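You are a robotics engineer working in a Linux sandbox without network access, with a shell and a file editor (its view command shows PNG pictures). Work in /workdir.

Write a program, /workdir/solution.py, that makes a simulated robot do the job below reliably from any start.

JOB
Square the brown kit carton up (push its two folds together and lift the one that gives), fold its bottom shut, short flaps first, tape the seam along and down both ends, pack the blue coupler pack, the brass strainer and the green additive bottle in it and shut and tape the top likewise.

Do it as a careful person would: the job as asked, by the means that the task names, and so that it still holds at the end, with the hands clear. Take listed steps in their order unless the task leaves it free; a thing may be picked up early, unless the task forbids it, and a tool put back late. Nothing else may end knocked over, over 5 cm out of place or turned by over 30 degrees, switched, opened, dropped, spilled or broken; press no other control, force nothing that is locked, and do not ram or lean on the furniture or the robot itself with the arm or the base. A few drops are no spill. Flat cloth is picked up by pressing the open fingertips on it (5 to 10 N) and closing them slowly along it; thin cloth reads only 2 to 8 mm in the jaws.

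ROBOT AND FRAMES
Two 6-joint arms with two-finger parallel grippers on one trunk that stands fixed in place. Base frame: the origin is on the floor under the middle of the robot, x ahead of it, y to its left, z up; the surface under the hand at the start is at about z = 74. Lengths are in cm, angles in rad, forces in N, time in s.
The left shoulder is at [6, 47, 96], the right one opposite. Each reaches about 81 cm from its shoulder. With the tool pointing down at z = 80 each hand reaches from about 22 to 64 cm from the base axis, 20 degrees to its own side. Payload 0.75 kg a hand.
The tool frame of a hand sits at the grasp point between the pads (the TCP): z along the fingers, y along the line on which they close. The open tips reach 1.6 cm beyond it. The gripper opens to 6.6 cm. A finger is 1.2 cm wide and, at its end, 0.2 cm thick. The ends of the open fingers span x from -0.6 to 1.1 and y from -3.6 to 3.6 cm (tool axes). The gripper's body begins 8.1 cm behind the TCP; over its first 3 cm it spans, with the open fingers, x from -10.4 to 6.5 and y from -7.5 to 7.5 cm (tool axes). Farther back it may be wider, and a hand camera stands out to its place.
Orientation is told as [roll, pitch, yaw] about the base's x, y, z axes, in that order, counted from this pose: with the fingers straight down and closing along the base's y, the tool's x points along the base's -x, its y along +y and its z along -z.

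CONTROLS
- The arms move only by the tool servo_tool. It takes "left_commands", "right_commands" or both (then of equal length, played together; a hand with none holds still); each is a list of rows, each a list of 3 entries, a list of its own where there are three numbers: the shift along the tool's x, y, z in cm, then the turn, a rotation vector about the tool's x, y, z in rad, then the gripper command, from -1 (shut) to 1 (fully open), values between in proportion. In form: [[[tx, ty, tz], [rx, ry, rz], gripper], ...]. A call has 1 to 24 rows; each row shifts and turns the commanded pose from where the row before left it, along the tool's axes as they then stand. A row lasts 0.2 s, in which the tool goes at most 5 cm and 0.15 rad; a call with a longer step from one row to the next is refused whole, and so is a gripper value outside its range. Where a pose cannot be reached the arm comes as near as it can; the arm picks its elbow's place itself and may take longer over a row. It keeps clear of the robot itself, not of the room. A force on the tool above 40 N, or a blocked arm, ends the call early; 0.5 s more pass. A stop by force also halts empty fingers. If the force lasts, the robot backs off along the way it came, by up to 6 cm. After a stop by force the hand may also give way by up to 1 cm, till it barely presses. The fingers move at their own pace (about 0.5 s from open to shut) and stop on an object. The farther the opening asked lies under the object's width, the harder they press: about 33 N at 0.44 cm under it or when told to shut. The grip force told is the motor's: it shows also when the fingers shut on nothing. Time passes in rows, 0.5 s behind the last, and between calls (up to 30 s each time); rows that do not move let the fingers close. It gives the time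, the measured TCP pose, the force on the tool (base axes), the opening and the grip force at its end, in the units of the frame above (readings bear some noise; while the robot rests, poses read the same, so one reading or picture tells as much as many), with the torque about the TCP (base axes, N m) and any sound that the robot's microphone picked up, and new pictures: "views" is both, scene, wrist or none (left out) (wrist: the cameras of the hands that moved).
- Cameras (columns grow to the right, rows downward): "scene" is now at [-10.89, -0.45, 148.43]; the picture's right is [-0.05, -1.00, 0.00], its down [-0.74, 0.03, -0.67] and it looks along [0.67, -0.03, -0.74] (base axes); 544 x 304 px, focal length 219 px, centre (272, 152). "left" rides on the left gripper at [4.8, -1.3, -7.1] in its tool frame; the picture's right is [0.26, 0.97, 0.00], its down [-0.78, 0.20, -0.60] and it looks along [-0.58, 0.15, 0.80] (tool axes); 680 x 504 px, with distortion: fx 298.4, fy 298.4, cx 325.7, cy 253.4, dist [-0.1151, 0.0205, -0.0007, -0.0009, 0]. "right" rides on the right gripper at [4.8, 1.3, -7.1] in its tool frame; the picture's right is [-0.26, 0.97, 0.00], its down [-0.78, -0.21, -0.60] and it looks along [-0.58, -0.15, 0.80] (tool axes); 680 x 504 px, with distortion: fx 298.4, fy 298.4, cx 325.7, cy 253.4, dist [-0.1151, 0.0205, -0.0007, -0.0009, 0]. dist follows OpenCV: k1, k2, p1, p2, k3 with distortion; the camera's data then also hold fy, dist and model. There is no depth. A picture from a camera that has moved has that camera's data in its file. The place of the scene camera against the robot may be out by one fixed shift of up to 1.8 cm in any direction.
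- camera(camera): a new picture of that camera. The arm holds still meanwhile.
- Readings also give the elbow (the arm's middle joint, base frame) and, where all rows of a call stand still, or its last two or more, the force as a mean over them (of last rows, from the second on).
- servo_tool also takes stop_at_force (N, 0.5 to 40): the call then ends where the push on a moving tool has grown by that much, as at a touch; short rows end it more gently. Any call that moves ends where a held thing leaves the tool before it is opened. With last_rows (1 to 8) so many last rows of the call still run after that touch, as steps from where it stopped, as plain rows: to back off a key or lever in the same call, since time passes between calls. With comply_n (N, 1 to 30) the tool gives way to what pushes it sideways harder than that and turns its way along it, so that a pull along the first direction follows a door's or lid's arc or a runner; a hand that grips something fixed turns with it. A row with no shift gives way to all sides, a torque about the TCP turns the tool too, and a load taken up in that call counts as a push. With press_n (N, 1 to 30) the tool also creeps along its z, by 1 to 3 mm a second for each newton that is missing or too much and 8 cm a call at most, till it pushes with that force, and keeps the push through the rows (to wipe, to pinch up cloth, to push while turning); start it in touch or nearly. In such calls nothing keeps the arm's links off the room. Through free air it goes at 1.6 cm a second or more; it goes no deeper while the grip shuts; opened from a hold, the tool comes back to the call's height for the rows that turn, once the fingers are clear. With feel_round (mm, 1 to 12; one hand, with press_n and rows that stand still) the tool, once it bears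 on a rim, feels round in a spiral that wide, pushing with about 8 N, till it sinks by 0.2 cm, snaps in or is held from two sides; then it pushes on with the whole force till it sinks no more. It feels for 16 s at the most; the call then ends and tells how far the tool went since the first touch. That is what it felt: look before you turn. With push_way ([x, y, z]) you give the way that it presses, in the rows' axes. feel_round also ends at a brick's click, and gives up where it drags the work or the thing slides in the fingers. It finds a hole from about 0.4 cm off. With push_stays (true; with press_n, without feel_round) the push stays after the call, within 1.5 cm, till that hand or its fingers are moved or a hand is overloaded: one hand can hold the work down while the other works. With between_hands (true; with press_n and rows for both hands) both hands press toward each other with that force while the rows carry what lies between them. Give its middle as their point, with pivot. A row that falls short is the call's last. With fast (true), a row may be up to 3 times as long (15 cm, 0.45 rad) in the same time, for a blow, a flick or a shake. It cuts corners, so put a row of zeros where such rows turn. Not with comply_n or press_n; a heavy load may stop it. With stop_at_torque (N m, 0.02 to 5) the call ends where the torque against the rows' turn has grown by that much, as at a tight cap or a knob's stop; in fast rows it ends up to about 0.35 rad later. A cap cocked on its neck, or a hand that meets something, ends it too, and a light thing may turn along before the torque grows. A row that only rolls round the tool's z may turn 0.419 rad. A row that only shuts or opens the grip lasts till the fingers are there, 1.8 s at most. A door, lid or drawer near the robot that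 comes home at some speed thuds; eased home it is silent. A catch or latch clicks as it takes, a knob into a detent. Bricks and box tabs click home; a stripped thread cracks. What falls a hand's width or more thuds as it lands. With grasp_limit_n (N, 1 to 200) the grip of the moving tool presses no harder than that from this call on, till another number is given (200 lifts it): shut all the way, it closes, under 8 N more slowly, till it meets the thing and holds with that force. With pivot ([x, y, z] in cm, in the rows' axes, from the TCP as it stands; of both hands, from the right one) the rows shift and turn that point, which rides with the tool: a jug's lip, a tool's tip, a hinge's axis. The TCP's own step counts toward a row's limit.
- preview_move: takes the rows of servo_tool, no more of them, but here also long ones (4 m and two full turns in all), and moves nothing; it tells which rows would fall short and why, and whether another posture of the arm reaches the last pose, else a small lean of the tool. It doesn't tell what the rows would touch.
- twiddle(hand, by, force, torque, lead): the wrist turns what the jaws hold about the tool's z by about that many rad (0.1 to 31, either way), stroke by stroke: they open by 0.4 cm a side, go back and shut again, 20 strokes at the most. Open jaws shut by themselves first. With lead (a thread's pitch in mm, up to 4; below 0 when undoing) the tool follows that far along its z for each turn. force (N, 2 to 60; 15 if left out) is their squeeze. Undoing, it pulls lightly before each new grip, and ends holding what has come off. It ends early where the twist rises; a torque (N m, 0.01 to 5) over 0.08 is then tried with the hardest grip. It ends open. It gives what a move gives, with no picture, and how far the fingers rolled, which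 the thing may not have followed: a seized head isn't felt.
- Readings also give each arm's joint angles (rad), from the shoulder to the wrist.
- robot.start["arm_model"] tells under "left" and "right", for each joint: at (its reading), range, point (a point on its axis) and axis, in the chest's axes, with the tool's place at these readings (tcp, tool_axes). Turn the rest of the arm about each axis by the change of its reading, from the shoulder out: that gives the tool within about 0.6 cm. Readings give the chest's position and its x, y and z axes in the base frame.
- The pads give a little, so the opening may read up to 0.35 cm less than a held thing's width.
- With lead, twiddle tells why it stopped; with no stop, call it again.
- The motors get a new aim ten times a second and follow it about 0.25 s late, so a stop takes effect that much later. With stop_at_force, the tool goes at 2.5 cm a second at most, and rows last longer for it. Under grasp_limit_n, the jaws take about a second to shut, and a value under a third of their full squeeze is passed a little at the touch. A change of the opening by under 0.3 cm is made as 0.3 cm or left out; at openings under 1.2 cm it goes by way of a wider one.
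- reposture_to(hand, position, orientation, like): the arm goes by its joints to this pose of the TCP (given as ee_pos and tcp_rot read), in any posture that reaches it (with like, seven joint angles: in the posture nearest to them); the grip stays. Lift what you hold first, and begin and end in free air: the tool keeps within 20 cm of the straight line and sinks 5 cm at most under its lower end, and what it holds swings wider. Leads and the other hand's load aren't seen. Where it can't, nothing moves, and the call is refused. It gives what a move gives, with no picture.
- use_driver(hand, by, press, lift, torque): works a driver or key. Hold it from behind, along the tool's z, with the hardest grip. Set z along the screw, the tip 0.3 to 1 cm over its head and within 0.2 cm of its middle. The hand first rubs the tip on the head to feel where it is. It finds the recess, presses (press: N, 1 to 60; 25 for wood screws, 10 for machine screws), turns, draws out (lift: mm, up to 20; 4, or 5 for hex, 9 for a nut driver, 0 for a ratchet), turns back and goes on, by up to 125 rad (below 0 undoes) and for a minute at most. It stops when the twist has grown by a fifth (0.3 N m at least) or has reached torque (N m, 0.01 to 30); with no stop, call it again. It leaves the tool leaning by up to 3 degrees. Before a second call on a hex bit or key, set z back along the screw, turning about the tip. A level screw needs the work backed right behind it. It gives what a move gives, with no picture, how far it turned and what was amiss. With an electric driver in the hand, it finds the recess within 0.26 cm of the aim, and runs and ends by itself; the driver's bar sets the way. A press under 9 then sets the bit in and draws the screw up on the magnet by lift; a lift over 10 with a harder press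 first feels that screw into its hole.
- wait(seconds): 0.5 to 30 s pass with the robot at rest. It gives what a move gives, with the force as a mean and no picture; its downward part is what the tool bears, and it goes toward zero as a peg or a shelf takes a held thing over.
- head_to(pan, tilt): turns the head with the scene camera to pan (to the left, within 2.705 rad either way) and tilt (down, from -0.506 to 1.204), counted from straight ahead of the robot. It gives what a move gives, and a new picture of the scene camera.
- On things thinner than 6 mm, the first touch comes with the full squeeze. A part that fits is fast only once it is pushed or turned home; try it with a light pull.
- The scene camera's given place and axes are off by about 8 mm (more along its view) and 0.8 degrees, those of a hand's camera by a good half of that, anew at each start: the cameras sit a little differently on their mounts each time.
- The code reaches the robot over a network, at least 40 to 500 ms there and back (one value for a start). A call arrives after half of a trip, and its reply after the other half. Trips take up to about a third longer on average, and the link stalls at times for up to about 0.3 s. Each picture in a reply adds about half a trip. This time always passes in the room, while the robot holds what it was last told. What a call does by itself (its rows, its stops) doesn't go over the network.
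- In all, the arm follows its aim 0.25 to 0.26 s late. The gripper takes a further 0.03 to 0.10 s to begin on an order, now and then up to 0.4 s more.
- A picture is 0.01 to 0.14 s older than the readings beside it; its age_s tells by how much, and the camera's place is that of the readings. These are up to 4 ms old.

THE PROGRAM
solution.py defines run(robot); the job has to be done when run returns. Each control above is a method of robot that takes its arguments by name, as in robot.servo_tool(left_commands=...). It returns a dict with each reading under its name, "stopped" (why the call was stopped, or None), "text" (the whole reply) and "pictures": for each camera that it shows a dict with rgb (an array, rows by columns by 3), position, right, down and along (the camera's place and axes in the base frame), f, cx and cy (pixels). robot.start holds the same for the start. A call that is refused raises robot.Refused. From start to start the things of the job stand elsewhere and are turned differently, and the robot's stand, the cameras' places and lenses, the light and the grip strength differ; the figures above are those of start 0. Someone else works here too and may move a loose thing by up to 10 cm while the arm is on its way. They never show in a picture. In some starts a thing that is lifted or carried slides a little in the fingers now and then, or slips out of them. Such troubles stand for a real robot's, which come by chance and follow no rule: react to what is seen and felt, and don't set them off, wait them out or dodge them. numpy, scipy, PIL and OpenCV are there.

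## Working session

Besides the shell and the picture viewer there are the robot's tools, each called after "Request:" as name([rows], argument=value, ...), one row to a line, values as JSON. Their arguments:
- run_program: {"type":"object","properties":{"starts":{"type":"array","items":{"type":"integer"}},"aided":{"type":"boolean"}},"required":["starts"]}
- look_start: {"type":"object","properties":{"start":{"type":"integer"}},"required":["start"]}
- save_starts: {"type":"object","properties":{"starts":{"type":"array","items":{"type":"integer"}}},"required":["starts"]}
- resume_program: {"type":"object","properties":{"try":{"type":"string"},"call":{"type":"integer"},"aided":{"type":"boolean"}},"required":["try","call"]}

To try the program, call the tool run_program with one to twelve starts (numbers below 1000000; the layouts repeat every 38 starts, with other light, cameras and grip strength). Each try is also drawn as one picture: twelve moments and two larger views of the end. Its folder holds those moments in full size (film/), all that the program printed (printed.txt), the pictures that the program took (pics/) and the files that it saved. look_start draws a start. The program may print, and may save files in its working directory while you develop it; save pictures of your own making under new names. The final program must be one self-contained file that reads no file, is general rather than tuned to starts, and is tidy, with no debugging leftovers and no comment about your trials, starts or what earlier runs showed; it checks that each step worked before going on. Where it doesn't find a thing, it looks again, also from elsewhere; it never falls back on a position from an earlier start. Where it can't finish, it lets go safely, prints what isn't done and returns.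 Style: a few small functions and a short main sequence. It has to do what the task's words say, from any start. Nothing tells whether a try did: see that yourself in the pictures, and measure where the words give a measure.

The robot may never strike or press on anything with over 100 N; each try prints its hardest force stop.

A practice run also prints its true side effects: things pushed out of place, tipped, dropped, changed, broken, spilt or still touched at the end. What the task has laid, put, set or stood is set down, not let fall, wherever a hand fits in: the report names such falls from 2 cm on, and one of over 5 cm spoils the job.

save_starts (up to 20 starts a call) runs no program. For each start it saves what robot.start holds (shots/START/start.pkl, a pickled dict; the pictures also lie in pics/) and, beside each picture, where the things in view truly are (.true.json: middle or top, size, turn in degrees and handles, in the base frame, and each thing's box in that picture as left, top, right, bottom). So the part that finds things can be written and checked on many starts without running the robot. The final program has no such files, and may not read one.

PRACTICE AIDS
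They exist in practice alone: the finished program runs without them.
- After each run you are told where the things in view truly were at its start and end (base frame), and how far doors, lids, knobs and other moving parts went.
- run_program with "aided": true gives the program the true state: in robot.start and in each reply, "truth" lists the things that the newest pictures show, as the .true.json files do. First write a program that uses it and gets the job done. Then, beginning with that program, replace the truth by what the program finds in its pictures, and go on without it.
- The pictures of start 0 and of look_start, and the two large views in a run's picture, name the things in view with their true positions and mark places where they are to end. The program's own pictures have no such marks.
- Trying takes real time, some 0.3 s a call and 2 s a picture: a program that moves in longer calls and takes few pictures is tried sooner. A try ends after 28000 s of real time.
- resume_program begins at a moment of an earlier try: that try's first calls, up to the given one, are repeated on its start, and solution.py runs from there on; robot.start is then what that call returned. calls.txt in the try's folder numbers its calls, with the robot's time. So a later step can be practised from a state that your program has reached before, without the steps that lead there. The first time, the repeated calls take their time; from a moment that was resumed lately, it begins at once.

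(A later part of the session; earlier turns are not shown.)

Request:
run_program(starts=[280,281,282,283,284,285,286,287,288,289,290,291])

```text
start 280: the program ran to its end; ended at 812 s after 407 calls; force stops 0; side effects: none; picture: runs/094_start280/film.png
truly, at the start (base frame, cm): brown kit carton middle [38.9, 4.8, 74.2], turned -61.0 degrees; blue coupler pack middle [48.3, 31.1, 75.7], turned -74.0 degrees; brown kit carton inside top [34.5, 2.4, 81.8], turned -61.0 degrees; brass strainer middle [39.1, 26.5, 75.2], turned 99.0 degrees; green additive bottle middle [53.8, 15.2, 77.9], turned 168.0 degrees; brown kit carton front bottom flap middle [30.6, 0.3, 74.2], turned to 0.0 degrees (shut 90.0, open 0.0); brown kit carton left bottom flap middle [29.3, 3.6, 74.8], turned to 0.0 degrees (shut 90.0, open 0.0); brown kit carton back bottom flap middle [37.8, -12.9, 75.1], turned to 0.0 degrees (shut 90.0, open 0.0); brown kit carton left wall middle [37.2, 7.9, 74.8], turned to 2.0 degrees (shut 90.0, open 0.0); brown kit carton back wall middle [46.1, -8.4, 75.1], turned to 178.0 degrees (shut 90.0, open 0.0); brown kit carton left top flap middle [45.1, 12.2, 74.8], turned to 0.0 degrees (shut 90.0, open 0.0); brown kit carton front top flap middle [47.1, 9.3, 74.2], turned to 0.0 degrees (shut 90.0, open 0.0); brown kit carton back top flap middle [54.3, -3.9, 75.1], turned to 0.0 degrees (shut 90.0, open 0.0)
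truly, at the end (base frame, cm): brown kit carton middle [34.6, -12.2, 79.7], turned 151.0 degrees; blue coupler pack middle [41.6, -8.6, 76.4], turned -119.0 degrees; brown kit carton front top flap middle [36.0, -9.7, 87.9], turned to 48.1 degrees (shut 90.0, open 0.0); red tape gun middle [53.6, -64.3, 76.7], turned 1.0 degrees; brown kit carton left top flap middle [44.4, -9.0, 84.8], turned to 91.2 degrees (shut 90.0, open 0.0); brown kit carton left wall middle [47.8, -10.7, 79.7], turned to 87.4 degrees (shut 90.0, open 0.0)
truly, parts that move: brown kit carton front bottom flap turns from 90 (shut) to 0 (open) degrees: 0 at the start, 0 to 90.4 on the way, 90.1 at the end; brown kit carton left bottom flap turns from 90 (shut) to 0 (open) degrees: 0 at the start, 0 to 156.8 on the way, 89.8 at the end; brown kit carton back bottom flap turns from 90 (shut) to 0 (open) degrees: 0 at the start, 0 to 90.4 on the way, 90.1 at the end; brown kit carton left wall turns from 90 (shut) to 0 (open) degrees: 2 at the start, 2 to 135 on the way, 87.4 at the end; brown kit carton back wall turns from 90 (shut) to 0 (open) degrees: 178 at the start, 45 to 178 on the way, 92.6 at the end; brown kit carton left top flap turns from 90 (shut) to 0 (open) degrees: 0 at the start, 0 to 154.1 on the way, 91.2 at the end; brown kit carton front top flap turns from 90 (shut) to 0 (open) degrees: 0 at the start, -99.9 to 90.3 on the way, 48.1 at the end; brown kit carton back top flap turns from 90 (shut) to 0 (open) degrees: 0 at the start, -94.2 to 90.4 on the way, 50 at the end
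Trouble: an arm was stopped on its way.
Trouble: the tape gun is not to be seen.
Trouble: the tape gun is not to be seen.
Trouble: the tape gun is not to be seen.
Trouble: the tape gun is not to be seen.
Trouble: the tape gun is not to be seen.
Not done: shutting and taping its top.

start 281: the program ran to its end; ended at 817 s after 392 calls; force stops 0; side effects: none; picture: runs/094_start281/film.png
truly, at the start (base frame, cm): blue coupler pack middle [48.9, 5.8, 75.7], turned -127.0 degrees; brown kit carton inside top [46.0, -17.7, 81.8], turned -94.0 degrees; brass strainer middle [36.8, 7.6, 75.2], turned -141.0 degrees; green additive bottle middle [32.9, -5.2, 77.9], turned -38.0 degrees; brown kit carton back bottom flap middle [40.6, -32.3, 75.1], turned to 0.0 degrees (shut 90.0, open 0.0); brown kit carton front bottom flap middle [41.6, -17.4, 74.2], turned to 0.0 degrees (shut 90.0, open 0.0); brown kit carton back wall middle [50.0, -32.9, 75.1], turned to 178.0 degrees (shut 90.0, open 0.0); brown kit carton left bottom flap middle [42.3, -13.9, 74.8], turned to 0.0 degrees (shut 90.0, open 0.0); brown kit carton left wall middle [51.2, -14.5, 74.8], turned to 2.0 degrees (shut 90.0, open 0.0); brown kit carton back top flap middle [59.3, -33.6, 75.1], turned to 0.0 degrees (shut 90.0, open 0.0); brown kit carton front top flap middle [60.4, -18.6, 74.2], turned to 0.0 degrees (shut 90.0, open 0.0); brown kit carton left top flap middle [60.2, -15.1, 74.8], turned to 0.0 degrees (shut 90.0, open 0.0); leaflet middle [79.4, -24.0, 87.3], turned -80.0 degrees; red tape gun middle [46.4, -63.8, 76.9], turned 5.0 degrees
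truly, at the end (base frame, cm): brown kit carton middle [34.3, -12.5, 79.7], turned 151.0 degrees; blue coupler pack middle [41.1, -9.1, 76.4], turned -118.0 degrees; brown kit carton inside top [38.1, -5.8, 74.8], turned 151.0 degrees; brass strainer middle [32.8, -6.9, 75.8], turned 155.0 degrees; green additive bottle middle [37.6, -2.6, 78.3], turned 63.0 degrees; red tape gun middle [47.4, -64.5, 76.9], turned 6.0 degrees; brown kit carton front top flap middle [36.2, -9.2, 85.3], turned to 90.4 degrees (shut 90.0, open 0.0); brown kit carton left top flap middle [44.2, -9.4, 84.6], turned to 95.0 degrees (shut 90.0, open 0.0); brown kit carton left wall middle [47.6, -11.1, 79.7], turned to 87.4 degrees (shut 90.0, open 0.0)
truly, parts that move: brown kit carton back bottom flap turns from 90 (shut) to 0 (open) degrees: 0 at the start, 0 to 90.4 on the way, 90 at the end; brown kit carton front bottom flap turns from 90 (shut) to 0 (open) degrees: 0 at the start, 0 to 90.4 on the way, 90 at the end; brown kit carton back wall turns from 90 (shut) to 0 (open) degrees: 178 at the start, 45 to 178 on the way, 92.6 at the end; brown kit carton left bottom flap turns from 90 (shut) to 0 (open) degrees: 0 at the start, 0 to 158.8 on the way, 89.7 at the end; brown kit carton left wall turns from 90 (shut) to 0 (open) degrees: 2 at the start, 2 to 135 on the way, 87.4 at the end; brown kit carton back top flap turns from 90 (shut) to 0 (open) degrees: 0 at the start, -100.3 to 90.3 on the way, 90.3 at the end; brown kit carton front top flap turns from 90 (shut) to 0 (open) degrees: 0 at the start, -100.3 to 90.4 on the way, 90.4 at the end; brown kit carton left top flap turns from 90 (shut) to 0 (open) degrees: 0 at the start, 0 to 166.3 on the way, 95 at the end
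Trouble: an arm was stopped on its way.
The carton is packed and taped.

start 282: the program ran to its end; ended at 904 s after 411 calls; force stops 0; side effects: none; picture: runs/094_start282/film.png
truly, at the start (base frame, cm): brown kit carton middle [50.2, -11.0, 74.2], turned -88.0 degrees; blue coupler pack middle [35.2, 5.9, 75.7], turned -16.0 degrees; brown kit carton inside top [45.3, -11.1, 81.8], turned -88.0 degrees; brass strainer middle [51.6, 32.6, 75.2], turned -65.0 degrees; green additive bottle middle [57.0, 24.4, 77.9], turned -177.0 degrees; brown kit carton left bottom flap middle [41.1, -7.8, 74.8], turned to 0.0 degrees (shut 90.0, open 0.0); brown kit carton front bottom flap middle [40.8, -11.3, 74.2], turned to 0.0 degrees (shut 90.0, open 0.0); brown kit carton back bottom flap middle [41.4, -26.3, 75.1], turned to 0.0 degrees (shut 90.0, open 0.0); brown kit carton left wall middle [50.1, -7.5, 74.8], turned to 2.0 degrees (shut 90.0, open 0.0); brown kit carton back wall middle [50.7, -25.9, 75.1], turned to 178.0 degrees (shut 90.0, open 0.0); brown kit carton left top flap middle [59.1, -7.1, 74.8], turned to 0.0 degrees (shut 90.0, open 0.0); brown kit carton front top flap middle [59.6, -10.6, 74.2], turned to 0.0 degrees (shut 90.0, open 0.0); brown kit carton back top flap middle [60.1, -25.6, 75.1], turned to 0.0 degrees (shut 90.0, open 0.0); red tape gun middle [46.4, -43.8, 76.9], turned 5.0 degrees
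truly, at the end (base frame, cm): brown kit carton middle [34.4, -12.2, 79.7], turned 152.0 degrees; blue coupler pack middle [41.1, -8.6, 76.4], turned -115.0 degrees; brown kit carton inside top [38.1, -5.4, 74.8], turned 152.0 degrees; brass strainer middle [33.4, -6.5, 75.8], turned -28.0 degrees; green additive bottle middle [38.1, -1.7, 78.3], turned -118.0 degrees; red tape gun middle [47.8, -44.1, 76.9], turned 7.0 degrees; brown kit carton front top flap middle [36.2, -8.8, 85.3], turned to 90.4 degrees (shut 90.0, open 0.0); brown kit carton left top flap middle [44.2, -8.9, 84.5], turned to 96.2 degrees (shut 90.0, open 0.0); brown kit carton left wall middle [47.6, -10.6, 79.7], turned to 87.4 degrees (shut 90.0, open 0.0)
truly, parts that move: brown kit carton left bottom flap turns from 90 (shut) to 0 (open) degrees: 0 at the start, 0 to 164.4 on the way, 89.7 at the end; brown kit carton front bottom flap turns from 90 (shut) to 0 (open) degrees: 0 at the start, 0 to 90.7 on the way, 90 at the end; brown kit carton back bottom flap turns from 90 (shut) to 0 (open) degrees: 0 at the start, 0 to 90.7 on the way, 90 at the end; brown kit carton left wall turns from 90 (shut) to 0 (open) degrees: 2 at the start, 2 to 135 on the way, 87.4 at the end; brown kit carton back wall turns from 90 (shut) to 0 (open) degrees: 178 at the start, 45 to 178 on the way, 92.6 at the end; brown kit carton left top flap turns from 90 (shut) to 0 (open) degrees: 0 at the start, 0 to 160.2 on the way, 96.2 at the end; brown kit carton front top flap turns from 90 (shut) to 0 (open) degrees: 0 at the start, -101.6 to 90.5 on the way, 90.4 at the end; brown kit carton back top flap turns from 90 (shut) to 0 (open) degrees: 0 at the start, -102.9 to 90.4 on the way, 90.4 at the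 end
Trouble: the blue coupler pack has been moved.
The carton is packed and taped.

start 283: the program ran to its end; ended at 901 s after 365 calls; force stops 0; side effects: none; picture: runs/094_start283/film.png
truly, at the start (base frame, cm): brown kit carton middle [50.9, -18.9, 74.2], turned -68.0 degrees; blue coupler pack middle [49.8, 19.0, 75.7], turned 82.0 degrees; brown kit carton inside top [46.3, -20.7, 81.8], turned -68.0 degrees; brass strainer middle [44.6, 0.1, 75.2], turned -58.0 degrees; green additive bottle middle [32.7, -7.4, 77.9], turned -50.0 degrees; brown kit carton left bottom flap middle [41.3, -19.0, 74.8], turned to 0.0 degrees (shut 90.0, open 0.0); brown kit carton front bottom flap middle [42.2, -22.4, 74.2], turned to 0.0 degrees (shut 90.0, open 0.0); brown kit carton left wall middle [49.6, -15.6, 74.8], turned to 2.0 degrees (shut 90.0, open 0.0); brown kit carton back bottom flap middle [47.8, -36.3, 75.1], turned to 0.0 degrees (shut 90.0, open 0.0); brown kit carton back wall middle [56.5, -32.8, 75.1], turned to 178.0 degrees (shut 90.0, open 0.0); brown kit carton left top flap middle [57.9, -12.3, 74.8], turned to 0.0 degrees (shut 90.0, open 0.0); brown kit carton front top flap middle [59.6, -15.4, 74.2], turned to 0.0 degrees (shut 90.0, open 0.0); brown kit carton back top flap middle [65.2, -29.3, 75.1], turned to 0.0 degrees (shut 90.0, open 0.0)
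truly, at the end (base frame, cm): brown kit carton middle [34.3, -12.7, 79.7], turned 153.0 degrees; blue coupler pack middle [41.3, -8.5, 76.4], turned 66.0 degrees; brown kit carton inside top [37.8, -5.8, 74.8], turned 153.0 degrees; brass strainer middle [33.0, -5.8, 75.8], turned -25.0 degrees; green additive bottle middle [38.0, -2.1, 78.2], turned 63.0 degrees; red tape gun middle [48.0, -64.7, 76.9], turned 7.0 degrees; brown kit carton front top flap middle [36.1, -9.2, 85.3], turned to 90.2 degrees (shut 90.0, open 0.0); brown kit carton left top flap middle [44.0, -9.1, 84.6], turned to 94.4 degrees (shut 90.0, open 0.0); brown kit carton left wall middle [47.5, -10.6, 79.7], turned to 87.6 degrees (shut 90.0, open 0.0)
truly, parts that move: brown kit carton left bottom flap turns from 90 (shut) to 0 (open) degrees: 0 at the start, 0 to 163 on the way, 89.7 at the end; brown kit carton front bottom flap turns from 90 (shut) to 0 (open) degrees: 0 at the start, 0 to 90.4 on the way, 90 at the end; brown kit carton left wall turns from 90 (shut) to 0 (open) degrees: 2 at the start, 2 to 135 on the way, 87.6 at the end; brown kit carton back bottom flap turns from 90 (shut) to 0 (open) degrees: 0 at the start, 0 to 90.3 on the way, 90 at the end; brown kit carton back wall turns from 90 (shut) to 0 (open) degrees: 178 at the start, 45 to 178 on the way, 92.4 at the end; brown kit carton left top flap turns from 90 (shut) to 0 (open) degrees: 0 at the start, 0 to 156.3 on the way, 94.4 at the end; brown kit carton front top flap turns from 90 (shut) to 0 (open) degrees: 0 at the start, -99 to 90.4 on the way, 90.2 at the end; brown kit carton back top flap turns from 90 (shut) to 0 (open) degrees: 0 at the start, -97.3 to 90.3 on the way, 90.3 at the end
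The carton is packed and taped.

start 284: the program ran to its end; ended at 819 s after 399 calls; force stops 0; side effects: none; picture: runs/094_start284/film.png
truly, at the start (base frame, cm): brown kit carton middle [30.3, -10.6, 74.2], turned -87.0 degrees; blue coupler pack middle [61.8, 16.9, 75.7], turned -153.0 degrees; brown kit carton inside top [25.3, -10.8, 81.8], turned -87.0 degrees; brass strainer middle [35.0, 12.3, 75.2], turned 16.0 degrees; green additive bottle middle [51.4, -7.0, 77.9], turned 47.0 degrees; brown kit carton back top flap middle [40.5, -25.0, 75.1], turned to 0.0 degrees (shut 90.0, open 0.0); brown kit carton left top flap middle [39.1, -6.6, 74.8], turned to 0.0 degrees (shut 90.0, open 0.0); brown kit carton back wall middle [31.1, -25.5, 75.1], turned to 178.0 degrees (shut 90.0, open 0.0); brown kit carton left wall middle [30.1, -7.1, 74.8], turned to 2.0 degrees (shut 90.0, open 0.0); brown kit carton front top flap middle [39.7, -10.0, 74.2], turned to 0.0 degrees (shut 90.0, open 0.0); brown kit carton left bottom flap middle [21.1, -7.6, 74.8], turned to 0.0 degrees (shut 90.0, open 0.0); brown kit carton back bottom flap middle [21.8, -26.1, 75.1], turned to 0.0 degrees (shut 90.0, open 0.0); leaflet middle [69.7, -12.5, 87.3], turned -80.0 degrees; red tape gun middle [41.4, -58.8, 76.9], turned 5.0 degrees
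truly, at the end (base frame, cm): brown kit carton middle [35.9, -13.0, 79.7], turned 153.0 degrees; blue coupler pack middle [43.0, -8.6, 76.4], turned -116.0 degrees; brown kit carton inside top [39.3, -6.2, 74.8], turned 153.0 degrees; brass strainer middle [34.2, -7.5, 75.8], turned -26.0 degrees; green additive bottle middle [39.2, -2.7, 78.2], turned 62.0 degrees; red tape gun middle [42.2, -59.6, 76.9], turned 6.0 degrees; brown kit carton front top flap middle [37.6, -9.6, 85.3], turned to 90.4 degrees (shut 90.0, open 0.0); brown kit carton left top flap middle [45.6, -9.5, 84.6], turned to 94.2 degrees (shut 90.0, open 0.0); brown kit carton left wall middle [49.1, -11.0, 79.7], turned to 87.4 degrees (shut 90.0, open 0.0)
truly, parts that move: brown kit carton back top flap turns from 90 (shut) to 0 (open) degrees: 0 at the start, -92.9 to 90.4 on the way, 90.3 at the end; brown kit carton left top flap turns from 90 (shut) to 0 (open) degrees: 0 at the start, 0 to 163.6 on the way, 94.2 at the end; brown kit carton back wall turns from 90 (shut) to 0 (open) degrees: 178 at the start, 45 to 178 on the way, 92.6 at the end; brown kit carton left wall turns from 90 (shut) to 0 (open) degrees: 2 at the start, 2 to 135 on the way, 87.4 at the end; brown kit carton front top flap turns from 90 (shut) to 0 (open) degrees: 0 at the start, -99.2 to 90.4 on the way, 90.4 at the end; brown kit carton left bottom flap turns from 90 (shut) to 0 (open) degrees: 0 at the start, 0 to 154.5 on the way, 89.7 at the end; brown kit carton back bottom flap turns from 90 (shut) to 0 (open) degrees: 0 at the start, -0.4 to 90.4 on the way, 90 at the end; brown kit carton right top flap turns from 90 (shut) to 0 (open) degrees: -0 at the start, -0 to 161.6 on the way, 92.3 at the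 end
The carton is packed and taped.

start 285: the program ran to its end; ended at 774 s after 380 calls; force stops 0; side effects: none; picture: runs/094_start285/film.png
truly, at the start (base frame, cm): brown kit carton middle [40.0, -7.5, 74.2], turned -90.0 degrees; blue coupler pack middle [53.9, 27.3, 75.7], turned -37.0 degrees; brown kit carton inside top [35.0, -7.5, 81.8], turned -90.0 degrees; brass strainer middle [57.4, 8.2, 75.2], turned 121.0 degrees; green additive bottle middle [30.4, 18.5, 77.9], turned 127.0 degrees; brown kit carton front bottom flap middle [30.6, -7.5, 74.2], turned to 0.0 degrees (shut 90.0, open 0.0); brown kit carton left bottom flap middle [31.0, -4.0, 74.8], turned to 0.0 degrees (shut 90.0, open 0.0); brown kit carton back bottom flap middle [30.6, -22.5, 75.1], turned to 0.0 degrees (shut 90.0, open 0.0); brown kit carton left wall middle [40.0, -4.0, 74.8], turned to 2.0 degrees (shut 90.0, open 0.0); brown kit carton back wall middle [40.0, -22.5, 75.1], turned to 178.0 degrees (shut 90.0, open 0.0); brown kit carton left top flap middle [49.0, -4.0, 74.8], turned to 0.0 degrees (shut 90.0, open 0.0); brown kit carton front top flap middle [49.4, -7.5, 74.2], turned to 0.0 degrees (shut 90.0, open 0.0); brown kit carton back top flap middle [49.4, -22.5, 75.1], turned to 0.0 degrees (shut 90.0, open 0.0)
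truly, at the end (base frame, cm): brown kit carton middle [33.7, -12.2, 79.7], turned 151.0 degrees; blue coupler pack middle [41.2, -7.8, 76.4], turned -118.0 degrees; brown kit carton inside top [37.4, -5.4, 74.8], turned 151.0 degrees; brass strainer middle [32.8, -5.9, 75.8], turned 152.0 degrees; green additive bottle middle [37.5, -1.7, 78.2], turned -119.0 degrees; red tape gun middle [41.7, -49.2, 76.9], turned 6.0 degrees; brown kit carton front top flap middle [35.5, -8.8, 85.3], turned to 90.4 degrees (shut 90.0, open 0.0); brown kit carton left top flap middle [43.5, -9.0, 84.6], turned to 94.3 degrees (shut 90.0, open 0.0); brown kit carton left wall middle [46.9, -10.6, 79.7], turned to 87.7 degrees (shut 90.0, open 0.0)
truly, parts that move: brown kit carton front bottom flap turns from 90 (shut) to 0 (open) degrees: 0 at the start, 0 to 90.4 on the way, 90 at the end; brown kit carton left bottom flap turns from 90 (shut) to 0 (open) degrees: 0 at the start, 0 to 159.1 on the way, 89.7 at the end; brown kit carton back bottom flap turns from 90 (shut) to 0 (open) degrees: 0 at the start, 0 to 90.4 on the way, 90 at the end; brown kit carton left wall turns from 90 (shut) to 0 (open) degrees: 2 at the start, 2 to 135 on the way, 87.7 at the end; brown kit carton back wall turns from 90 (shut) to 0 (open) degrees: 178 at the start, 45 to 178 on the way, 92.3 at the end; brown kit carton left top flap turns from 90 (shut) to 0 (open) degrees: 0 at the start, 0 to 158.8 on the way, 94.3 at the end; brown kit carton front top flap turns from 90 (shut) to 0 (open) degrees: 0 at the start, -101 to 90.5 on the way, 90.4 at the end; brown kit carton back top flap turns from 90 (shut) to 0 (open) degrees: 0 at the start, -100 to 90.5 on the way, 90.4 at the end
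Trouble: the brass strainer has been moved.
The carton is packed and taped.

start 286: the program ran to its end; ended at 900 s after 454 calls; force stops 0; side effects: none; picture: runs/094_start286/film.png
truly, at the start (base frame, cm): brown kit carton middle [43.4, -15.8, 74.2], turned -105.0 degrees; blue coupler pack middle [28.0, 9.0, 75.7], turned 168.0 degrees; brown kit carton inside top [38.6, -14.5, 81.8], turned -105.0 degrees; brass strainer middle [50.9, 17.8, 75.2], turned 53.0 degrees; green additive bottle middle [42.9, 10.2, 77.9], turned -120.0 degrees; brown kit carton left bottom flap middle [35.6, -10.1, 74.8], turned to 0.0 degrees (shut 90.0, open 0.0); brown kit carton front bottom flap middle [34.3, -13.3, 74.2], turned to 0.0 degrees (shut 90.0, open 0.0); brown kit carton back bottom flap middle [30.4, -27.8, 75.1], turned to 0.0 degrees (shut 90.0, open 0.0); brown kit carton left wall middle [44.3, -12.4, 74.8], turned to 2.0 degrees (shut 90.0, open 0.0); brown kit carton back wall middle [39.4, -30.3, 75.1], turned to 178.0 degrees (shut 90.0, open 0.0); brown kit carton left top flap middle [53.0, -14.8, 74.8], turned to 0.0 degrees (shut 90.0, open 0.0); brown kit carton front top flap middle [52.4, -18.3, 74.2], turned to 0.0 degrees (shut 90.0, open 0.0); brown kit carton back top flap middle [48.5, -32.7, 75.1], turned to 0.0 degrees (shut 90.0, open 0.0)
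truly, at the end (base frame, cm): brown kit carton middle [35.2, -12.8, 79.7], turned 153.0 degrees; blue coupler pack middle [42.1, -9.3, 76.4], turned 64.0 degrees; brown kit carton inside top [38.7, -5.9, 74.8], turned 153.0 degrees; brass strainer middle [34.1, -6.8, 75.8], turned -26.0 degrees; green additive bottle middle [38.5, -2.8, 78.2], turned -118.0 degrees; red tape gun middle [42.0, -58.7, 76.9], turned 5.0 degrees; brown kit carton front top flap middle [37.0, -9.4, 85.3], turned to 90.3 degrees (shut 90.0, open 0.0); brown kit carton left top flap middle [44.9, -9.3, 84.6], turned to 94.1 degrees (shut 90.0, open 0.0); brown kit carton left wall middle [48.4, -10.9, 79.7], turned to 87.4 degrees (shut 90.0, open 0.0); leaflet middle [72.9, -25.8, 87.3], turned -76.0 degrees
truly, parts that move: brown kit carton left bottom flap turns from 90 (shut) to 0 (open) degrees: 0 at the start, 0 to 161.5 on the way, 89.7 at the end; brown kit carton front bottom flap turns from 90 (shut) to 0 (open) degrees: 0 at the start, 0 to 90.4 on the way, 90 at the end; brown kit carton back bottom flap turns from 90 (shut) to 0 (open) degrees: 0 at the start, 0 to 90.4 on the way, 90 at the end; brown kit carton left wall turns from 90 (shut) to 0 (open) degrees: 2 at the start, 2 to 135 on the way, 87.4 at the end; brown kit carton back wall turns from 90 (shut) to 0 (open) degrees: 178 at the start, 45 to 178 on the way, 92.6 at the end; brown kit carton left top flap turns from 90 (shut) to 0 (open) degrees: 0 at the start, 0 to 160.2 on the way, 94.1 at the end; brown kit carton front top flap turns from 90 (shut) to 0 (open) degrees: 0 at the start, -101.8 to 90.4 on the way, 90.3 at the end; brown kit carton back top flap turns from 90 (shut) to 0 (open) degrees: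 0 at the start, -93.3 to 90.3 on the way, 90.3 at the end
Trouble: the brass strainer slipped out of the hand.
Trouble: an arm was stopped on its way.
Trouble: the brass strainer slipped out of the hand.
The carton is packed and taped.

start 287: the program ran to its end; ended at 810 s after 403 calls; force stops 0; side effects: none; picture: runs/094_start287/film.png
truly, at the start (base frame, cm): brown kit carton middle [42.6, -8.0, 74.2], turned -64.0 degrees; blue coupler pack middle [39.4, 13.5, 75.7], turned 79.0 degrees; brown kit carton inside top [38.1, -10.1, 81.8], turned -64.0 degrees; brass strainer middle [42.6, 29.2, 75.2], turned 144.0 degrees; green additive bottle middle [47.3, 16.2, 77.9], turned 73.0 degrees; brown kit carton left bottom flap middle [33.0, -8.7, 74.8], turned to 0.0 degrees (shut 90.0, open 0.0); brown kit carton front bottom flap middle [34.1, -12.0, 74.2], turned to 0.0 degrees (shut 90.0, open 0.0); brown kit carton left wall middle [41.1, -4.8, 74.8], turned to 2.0 degrees (shut 90.0, open 0.0); brown kit carton back bottom flap middle [40.6, -25.5, 75.1], turned to 0.0 degrees (shut 90.0, open 0.0); brown kit carton back wall middle [49.0, -21.5, 75.1], turned to 178.0 degrees (shut 90.0, open 0.0); brown kit carton left top flap middle [49.2, -0.9, 74.8], turned to 0.0 degrees (shut 90.0, open 0.0); brown kit carton front top flap middle [51.1, -3.9, 74.2], turned to 0.0 degrees (shut 90.0, open 0.0); brown kit carton back top flap middle [57.5, -17.4, 75.1], turned to 0.0 degrees (shut 90.0, open 0.0); leaflet middle [73.5, -12.2, 87.3], turned -73.0 degrees
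truly, at the end (base frame, cm): brown kit carton middle [35.0, -9.3, 79.7], turned 160.0 degrees; blue coupler pack middle [41.5, -4.8, 76.4], turned 74.0 degrees; brown kit carton inside top [37.6, -2.0, 74.8], turned 160.0 degrees; brass strainer middle [33.9, -1.8, 75.8], turned 26.0 degrees; green additive bottle middle [56.7, 36.7, 77.9], turned 1.0 degrees; red tape gun middle [42.6, -48.8, 76.9], turned 6.0 degrees; brown kit carton front top flap middle [34.0, -12.1, 87.6], turned to -52.7 degrees (shut 90.0, open 0.0); brown kit carton back top flap middle [40.5, 8.1, 87.8], turned to -48.4 degrees (shut 90.0, open 0.0); brown kit carton left top flap middle [47.8, -5.7, 88.7], turned to -0.0 degrees (shut 90.0, open 0.0)
truly, parts that move: brown kit carton left bottom flap turns from 90 (shut) to 0 (open) degrees: 0 at the start, 0 to 157.2 on the way, 90 at the end; brown kit carton front bottom flap turns from 90 (shut) to 0 (open) degrees: 0 at the start, 0 to 90.4 on the way, 90.2 at the end; brown kit carton left wall turns from 90 (shut) to 0 (open) degrees: 2 at the start, 2 to 135 on the way, 87.4 at the end; brown kit carton back bottom flap turns from 90 (shut) to 0 (open) degrees: 0 at the start, 0 to 90.5 on the way, 90.3 at the end; brown kit carton back wall turns from 90 (shut) to 0 (open) degrees: 178 at the start, 45 to 178 on the way, 92.6 at the end; brown kit carton left top flap turns from 90 (shut) to 0 (open) degrees: 0 at the start, 0 to 0 on the way, -0 at the end; brown kit carton front top flap turns from 90 (shut) to 0 (open) degrees: 0 at the start, -102.7 to 1.8 on the way, -52.7 at the end; brown kit carton back top flap turns from 90 (shut) to 0 (open) degrees: 0 at the start, -95 to 1 on the way, -48.4 at the end
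Trouble: an arm was stopped on its way.
Trouble: the brass strainer slipped out of the hand.
Trouble: an arm was stopped on its way.
Trouble: an arm was stopped on its way.
Trouble: an arm was stopped on its way.
Trouble: an arm was stopped on its way.
Not done: packing the three things, shutting and taping its top.

start 288: the program ran to its end; ended at 945 s after 454 calls; force stops 0; side effects: none; picture: runs/094_start288/film.png
truly, at the start (base frame, cm): brown kit carton middle [33.0, -0.5, 74.2], turned -83.0 degrees; blue coupler pack middle [57.0, 26.9, 75.7], turned -142.0 degrees; brown kit carton inside top [28.0, -1.0, 81.8], turned -83.0 degrees; brass strainer middle [35.5, 17.8, 75.2], turned 127.0 degrees; green additive bottle middle [49.9, 9.3, 77.9], turned 59.0 degrees; brown kit carton back wall middle [34.7, -15.3, 75.1], turned to 178.0 degrees (shut 90.0, open 0.0); brown kit carton left wall middle [32.6, 3.0, 74.8], turned to 2.0 degrees (shut 90.0, open 0.0); brown kit carton back top flap middle [44.0, -14.3, 75.1], turned to 0.0 degrees (shut 90.0, open 0.0); brown kit carton back bottom flap middle [25.4, -16.4, 75.1], turned to 0.0 degrees (shut 90.0, open 0.0); brown kit carton front top flap middle [42.3, 0.6, 74.2], turned to 0.0 degrees (shut 90.0, open 0.0); brown kit carton left top flap middle [41.5, 4.1, 74.8], turned to 0.0 degrees (shut 90.0, open 0.0); brown kit carton front bottom flap middle [23.6, -1.5, 74.2], turned to 0.0 degrees (shut 90.0, open 0.0); brown kit carton left bottom flap middle [23.6, 2.0, 74.8], turned to 0.0 degrees (shut 90.0, open 0.0)
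truly, at the end (base frame, cm): brown kit carton middle [28.7, -8.0, 79.7], turned 156.0 degrees; blue coupler pack middle [34.8, -3.8, 76.4], turned -116.0 degrees; brown kit carton inside top [31.9, -1.0, 74.8], turned 156.0 degrees; brass strainer middle [29.3, -3.5, 75.7], turned 154.0 degrees; green additive bottle middle [28.4, 2.4, 78.6], turned -25.0 degrees; red tape gun middle [40.1, -43.9, 76.9], turned 5.0 degrees; brown kit carton back top flap middle [35.7, 8.8, 87.9], turned to -47.3 degrees (shut 90.0, open 0.0); brown kit carton front top flap middle [27.5, -10.7, 87.7], turned to -51.6 degrees (shut 90.0, open 0.0)
truly, parts that move: brown kit carton back wall turns from 90 (shut) to 0 (open) degrees: 178 at the start, 45 to 178 on the way, 92.6 at the end; brown kit carton left wall turns from 90 (shut) to 0 (open) degrees: 2 at the start, 2 to 135 on the way, 87.4 at the end; brown kit carton back top flap turns from 90 (shut) to 0 (open) degrees: 0 at the start, -93.5 to 0.8 on the way, -47.3 at the end; brown kit carton back bottom flap turns from 90 (shut) to 0 (open) degrees: 0 at the start, 0 to 90.3 on the way, 90 at the end; brown kit carton front top flap turns from 90 (shut) to 0 (open) degrees: 0 at the start, -101.5 to 1.7 on the way, -51.6 at the end; brown kit carton left top flap turns from 90 (shut) to 0 (open) degrees: 0 at the start, 0 to 172 on the way, 105.1 at the end; brown kit carton front bottom flap turns from 90 (shut) to 0 (open) degrees: 0 at the start, -1.1 to 90.3 on the way, 90 at the end; brown kit carton left bottom flap turns from 90 (shut) to 0 (open) degrees: 0 at the start, 0 to 161.3 on the way, 89.7 at the end
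Trouble: the brass strainer slipped out of the hand.
Trouble: the short flaps do not fold in.
Trouble: the short flaps do not fold in.
Trouble: the short flaps do not fold in.
Trouble: the short flaps do not fold in.
Trouble: the short flaps do not fold in.
Trouble: the short flaps do not fold in.
Not done: shutting and taping its top.

start 289: the program ran to its end; ended at 842 s after 395 calls; force stops 0; side effects: none; picture: runs/094_start289/film.png
truly, at the start (base frame, cm): brown kit carton middle [42.4, -7.4, 74.2], turned -67.0 degrees; blue coupler pack middle [51.9, 20.9, 75.7], turned -119.0 degrees; brown kit carton inside top [37.8, -9.3, 81.8], turned -67.0 degrees; brass strainer middle [65.2, 27.1, 75.2], turned 13.0 degrees; green additive bottle middle [30.1, 18.5, 77.9], turned 120.0 degrees; brown kit carton left bottom flap middle [32.8, -7.7, 74.8], turned to 0.0 degrees (shut 90.0, open 0.0); brown kit carton front bottom flap middle [33.7, -11.0, 74.2], turned to 0.0 degrees (shut 90.0, open 0.0); brown kit carton left wall middle [41.1, -4.2, 74.8], turned to 2.0 degrees (shut 90.0, open 0.0); brown kit carton back bottom flap middle [39.5, -24.9, 75.1], turned to 0.0 degrees (shut 90.0, open 0.0); brown kit carton back wall middle [48.2, -21.3, 75.1], turned to 178.0 degrees (shut 90.0, open 0.0); brown kit carton left top flap middle [49.4, -0.8, 74.8], turned to 0.0 degrees (shut 90.0, open 0.0); brown kit carton front top flap middle [51.1, -3.9, 74.2], turned to 0.0 degrees (shut 90.0, open 0.0); brown kit carton back top flap middle [56.8, -17.7, 75.1], turned to 0.0 degrees (shut 90.0, open 0.0); red tape gun middle [46.4, -43.8, 76.9], turned 5.0 degrees
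truly, at the end (base frame, cm): brown kit carton middle [34.4, -12.4, 79.7], turned 152.0 degrees; blue coupler pack middle [41.0, -8.2, 76.4], turned -116.0 degrees; brown kit carton inside top [38.0, -5.6, 74.8], turned 152.0 degrees; brass strainer middle [33.0, -5.9, 75.8], turned -23.0 degrees; green additive bottle middle [37.1, -1.6, 78.5], turned 150.0 degrees; red tape gun middle [47.2, -44.2, 76.9], turned 6.0 degrees; brown kit carton front top flap middle [36.2, -9.0, 85.3], turned to 90.5 degrees (shut 90.0, open 0.0); brown kit carton left top flap middle [44.3, -9.1, 83.9], turned to 104.9 degrees (shut 90.0, open 0.0); brown kit carton left wall middle [47.6, -10.6, 79.7], turned to 87.5 degrees (shut 90.0, open 0.0)
truly, parts that move: brown kit carton left bottom flap turns from 90 (shut) to 0 (open) degrees: 0 at the start, 0 to 158.2 on the way, 89.7 at the end; brown kit carton front bottom flap turns from 90 (shut) to 0 (open) degrees: 0 at the start, 0 to 90.4 on the way, 90 at the end; brown kit carton left wall turns from 90 (shut) to 0 (open) degrees: 2 at the start, 2 to 135 on the way, 87.5 at the end; brown kit carton back bottom flap turns from 90 (shut) to 0 (open) degrees: 0 at the start, 0 to 90.4 on the way, 90 at the end; brown kit carton back wall turns from 90 (shut) to 0 (open) degrees: 178 at the start, 45 to 178 on the way, 92.5 at the end; brown kit carton left top flap turns from 90 (shut) to 0 (open) degrees: 0 at the start, 0 to 172 on the way, 104.9 at the end; brown kit carton front top flap turns from 90 (shut) to 0 (open) degrees: 0 at the start, -98.9 to 90.7 on the way, 90.5 at the end; brown kit carton back top flap turns from 90 (shut) to 0 (open) degrees: 0 at the start, -95.5 to 90.4 on the way, 90.4 at the end
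Trouble: the short flaps do not fold in.
The carton is packed and taped.

start 290: the program ran to its end; ended at 870 s after 378 calls; force stops 0; side effects: none; picture: runs/094_start290/film.png
truly, at the start (base frame, cm): brown kit carton middle [35.7, -12.0, 74.2], turned -84.0 degrees; blue coupler pack middle [56.3, 6.9, 75.7], turned -71.0 degrees; brown kit carton inside top [30.8, -12.6, 81.8], turned -84.0 degrees; brass strainer middle [32.6, 4.4, 75.2], turned 66.0 degrees; green additive bottle middle [45.4, 6.8, 77.9], turned 66.0 degrees; brown kit carton left wall middle [35.3, -8.5, 74.8], turned to 2.0 degrees (shut 90.0, open 0.0); brown kit carton left top flap middle [44.3, -7.6, 74.8], turned to 0.0 degrees (shut 90.0, open 0.0); brown kit carton left bottom flap middle [26.4, -9.5, 74.8], turned to 0.0 degrees (shut 90.0, open 0.0); brown kit carton front top flap middle [45.0, -11.0, 74.2], turned to 0.0 degrees (shut 90.0, open 0.0); brown kit carton back wall middle [37.3, -26.9, 75.1], turned to 178.0 degrees (shut 90.0, open 0.0); brown kit carton front bottom flap middle [26.4, -13.0, 74.2], turned to 0.0 degrees (shut 90.0, open 0.0); brown kit carton back bottom flap middle [27.9, -27.9, 75.1], turned to 0.0 degrees (shut 90.0, open 0.0); brown kit carton back top flap middle [46.6, -26.0, 75.1], turned to 0.0 degrees (shut 90.0, open 0.0)
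truly, at the end (base frame, cm): brown kit carton middle [34.7, -12.4, 79.7], turned 152.0 degrees; blue coupler pack middle [41.0, -8.9, 76.4], turned -116.0 degrees; brown kit carton inside top [38.3, -5.6, 74.8], turned 152.0 degrees; brass strainer middle [33.0, -5.8, 75.8], turned -29.0 degrees; green additive bottle middle [38.0, -1.7, 78.2], turned 63.0 degrees; red tape gun middle [45.7, -54.3, 76.9], turned 6.0 degrees; brown kit carton front top flap middle [36.5, -9.0, 85.3], turned to 90.4 degrees (shut 90.0, open 0.0); brown kit carton left top flap middle [44.4, -9.1, 84.5], turned to 95.5 degrees (shut 90.0, open 0.0); brown kit carton left wall middle [47.9, -10.7, 79.7], turned to 87.5 degrees (shut 90.0, open 0.0)
truly, parts that move: brown kit carton left wall turns from 90 (shut) to 0 (open) degrees: 2 at the start, 2 to 135 on the way, 87.5 at the end; brown kit carton left top flap turns from 90 (shut) to 0 (open) degrees: 0 at the start, 0 to 158.8 on the way, 95.5 at the end; brown kit carton left bottom flap turns from 90 (shut) to 0 (open) degrees: 0 at the start, 0 to 164.5 on the way, 89.7 at the end; brown kit carton front top flap turns from 90 (shut) to 0 (open) degrees: 0 at the start, -100.6 to 90.5 on the way, 90.4 at the end; brown kit carton back wall turns from 90 (shut) to 0 (open) degrees: 178 at the start, 45 to 178 on the way, 92.5 at the end; brown kit carton front bottom flap turns from 90 (shut) to 0 (open) degrees: 0 at the start, 0 to 90.3 on the way, 90 at the end; brown kit carton back bottom flap turns from 90 (shut) to 0 (open) degrees: 0 at the start, 0 to 90.3 on the way, 90 at the end; brown kit carton back top flap turns from 90 (shut) to 0 (open) degrees: 0 at the start, -99.1 to 90.5 on the way, 90.5 at the end
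The carton is packed and taped.

start 291: the program ran to its end; ended at 774 s after 367 calls; force stops 0; side effects: none; picture: runs/094_start291/film.png
truly, at the start (base frame, cm): brown kit carton middle [36.5, -5.2, 74.2], turned -101.0 degrees; blue coupler pack middle [46.4, 22.4, 75.7], turned -160.0 degrees; brown kit carton inside top [31.6, -4.3, 81.8], turned -101.0 degrees; brass strainer middle [38.9, 12.9, 75.2], turned -139.0 degrees; green additive bottle middle [29.2, 19.5, 77.9], turned -165.0 degrees; brown kit carton back wall middle [33.7, -20.0, 75.1], turned to 178.0 degrees (shut 90.0, open 0.0); brown kit carton back bottom flap middle [24.5, -18.2, 75.1], turned to 0.0 degrees (shut 90.0, open 0.0); brown kit carton left bottom flap middle [28.3, -0.1, 74.8], turned to 0.0 degrees (shut 90.0, open 0.0); brown kit carton left wall middle [37.2, -1.8, 74.8], turned to 2.0 degrees (shut 90.0, open 0.0); brown kit carton back top flap middle [42.9, -21.7, 75.1], turned to 0.0 degrees (shut 90.0, open 0.0); brown kit carton front bottom flap middle [27.3, -3.5, 74.2], turned to 0.0 degrees (shut 90.0, open 0.0); brown kit carton front top flap middle [45.7, -7.0, 74.2], turned to 0.0 degrees (shut 90.0, open 0.0); brown kit carton left top flap middle [46.0, -3.5, 74.8], turned to 0.0 degrees (shut 90.0, open 0.0); leaflet middle [69.0, -15.2, 87.3], turned -90.0 degrees; red tape gun middle [41.4, -43.8, 76.9], turned 5.0 degrees
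truly, at the end (base frame, cm): brown kit carton middle [34.6, -12.0, 79.7], turned 153.0 degrees; blue coupler pack middle [41.2, -8.1, 76.4], turned -114.0 degrees; brown kit carton inside top [38.1, -5.2, 74.8], turned 153.0 degrees; brass strainer middle [33.2, -6.2, 75.8], turned 156.0 degrees; green additive bottle middle [37.6, -1.5, 78.2], turned -117.0 degrees; red tape gun middle [40.9, -43.2, 76.9], turned 3.0 degrees; brown kit carton front top flap middle [36.3, -8.6, 85.3], turned to 90.2 degrees (shut 90.0, open 0.0); brown kit carton left top flap middle [44.3, -8.5, 84.6], turned to 94.2 degrees (shut 90.0, open 0.0); brown kit carton left wall middle [47.8, -10.1, 79.7], turned to 87.4 degrees (shut 90.0, open 0.0)
truly, parts that move: brown kit carton back wall turns from 90 (shut) to 0 (open) degrees: 178 at the start, 45 to 178 on the way, 92.6 at the end; brown kit carton back bottom flap turns from 90 (shut) to 0 (open) degrees: 0 at the start, 0 to 90.4 on the way, 90 at the end; brown kit carton left bottom flap turns from 90 (shut) to 0 (open) degrees: 0 at the start, 0 to 159.8 on the way, 89.7 at the end; brown kit carton left wall turns from 90 (shut) to 0 (open) degrees: 2 at the start, 2 to 135 on the way, 87.4 at the end; brown kit carton back top flap turns from 90 (shut) to 0 (open) degrees: 0 at the start, -95.7 to 90.3 on the way, 90.3 at the end; brown kit carton front bottom flap turns from 90 (shut) to 0 (open) degrees: 0 at the start, 0 to 90.5 on the way, 90 at the end; brown kit carton front top flap turns from 90 (shut) to 0 (open) degrees: 0 at the start, -102.3 to 90.4 on the way, 90.2 at the end; brown kit carton left top flap turns from 90 (shut) to 0 (open) degrees: 0 at the start, 0 to 161.4 on the way, 94.2 at the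 end
The carton is packed and taped.
```

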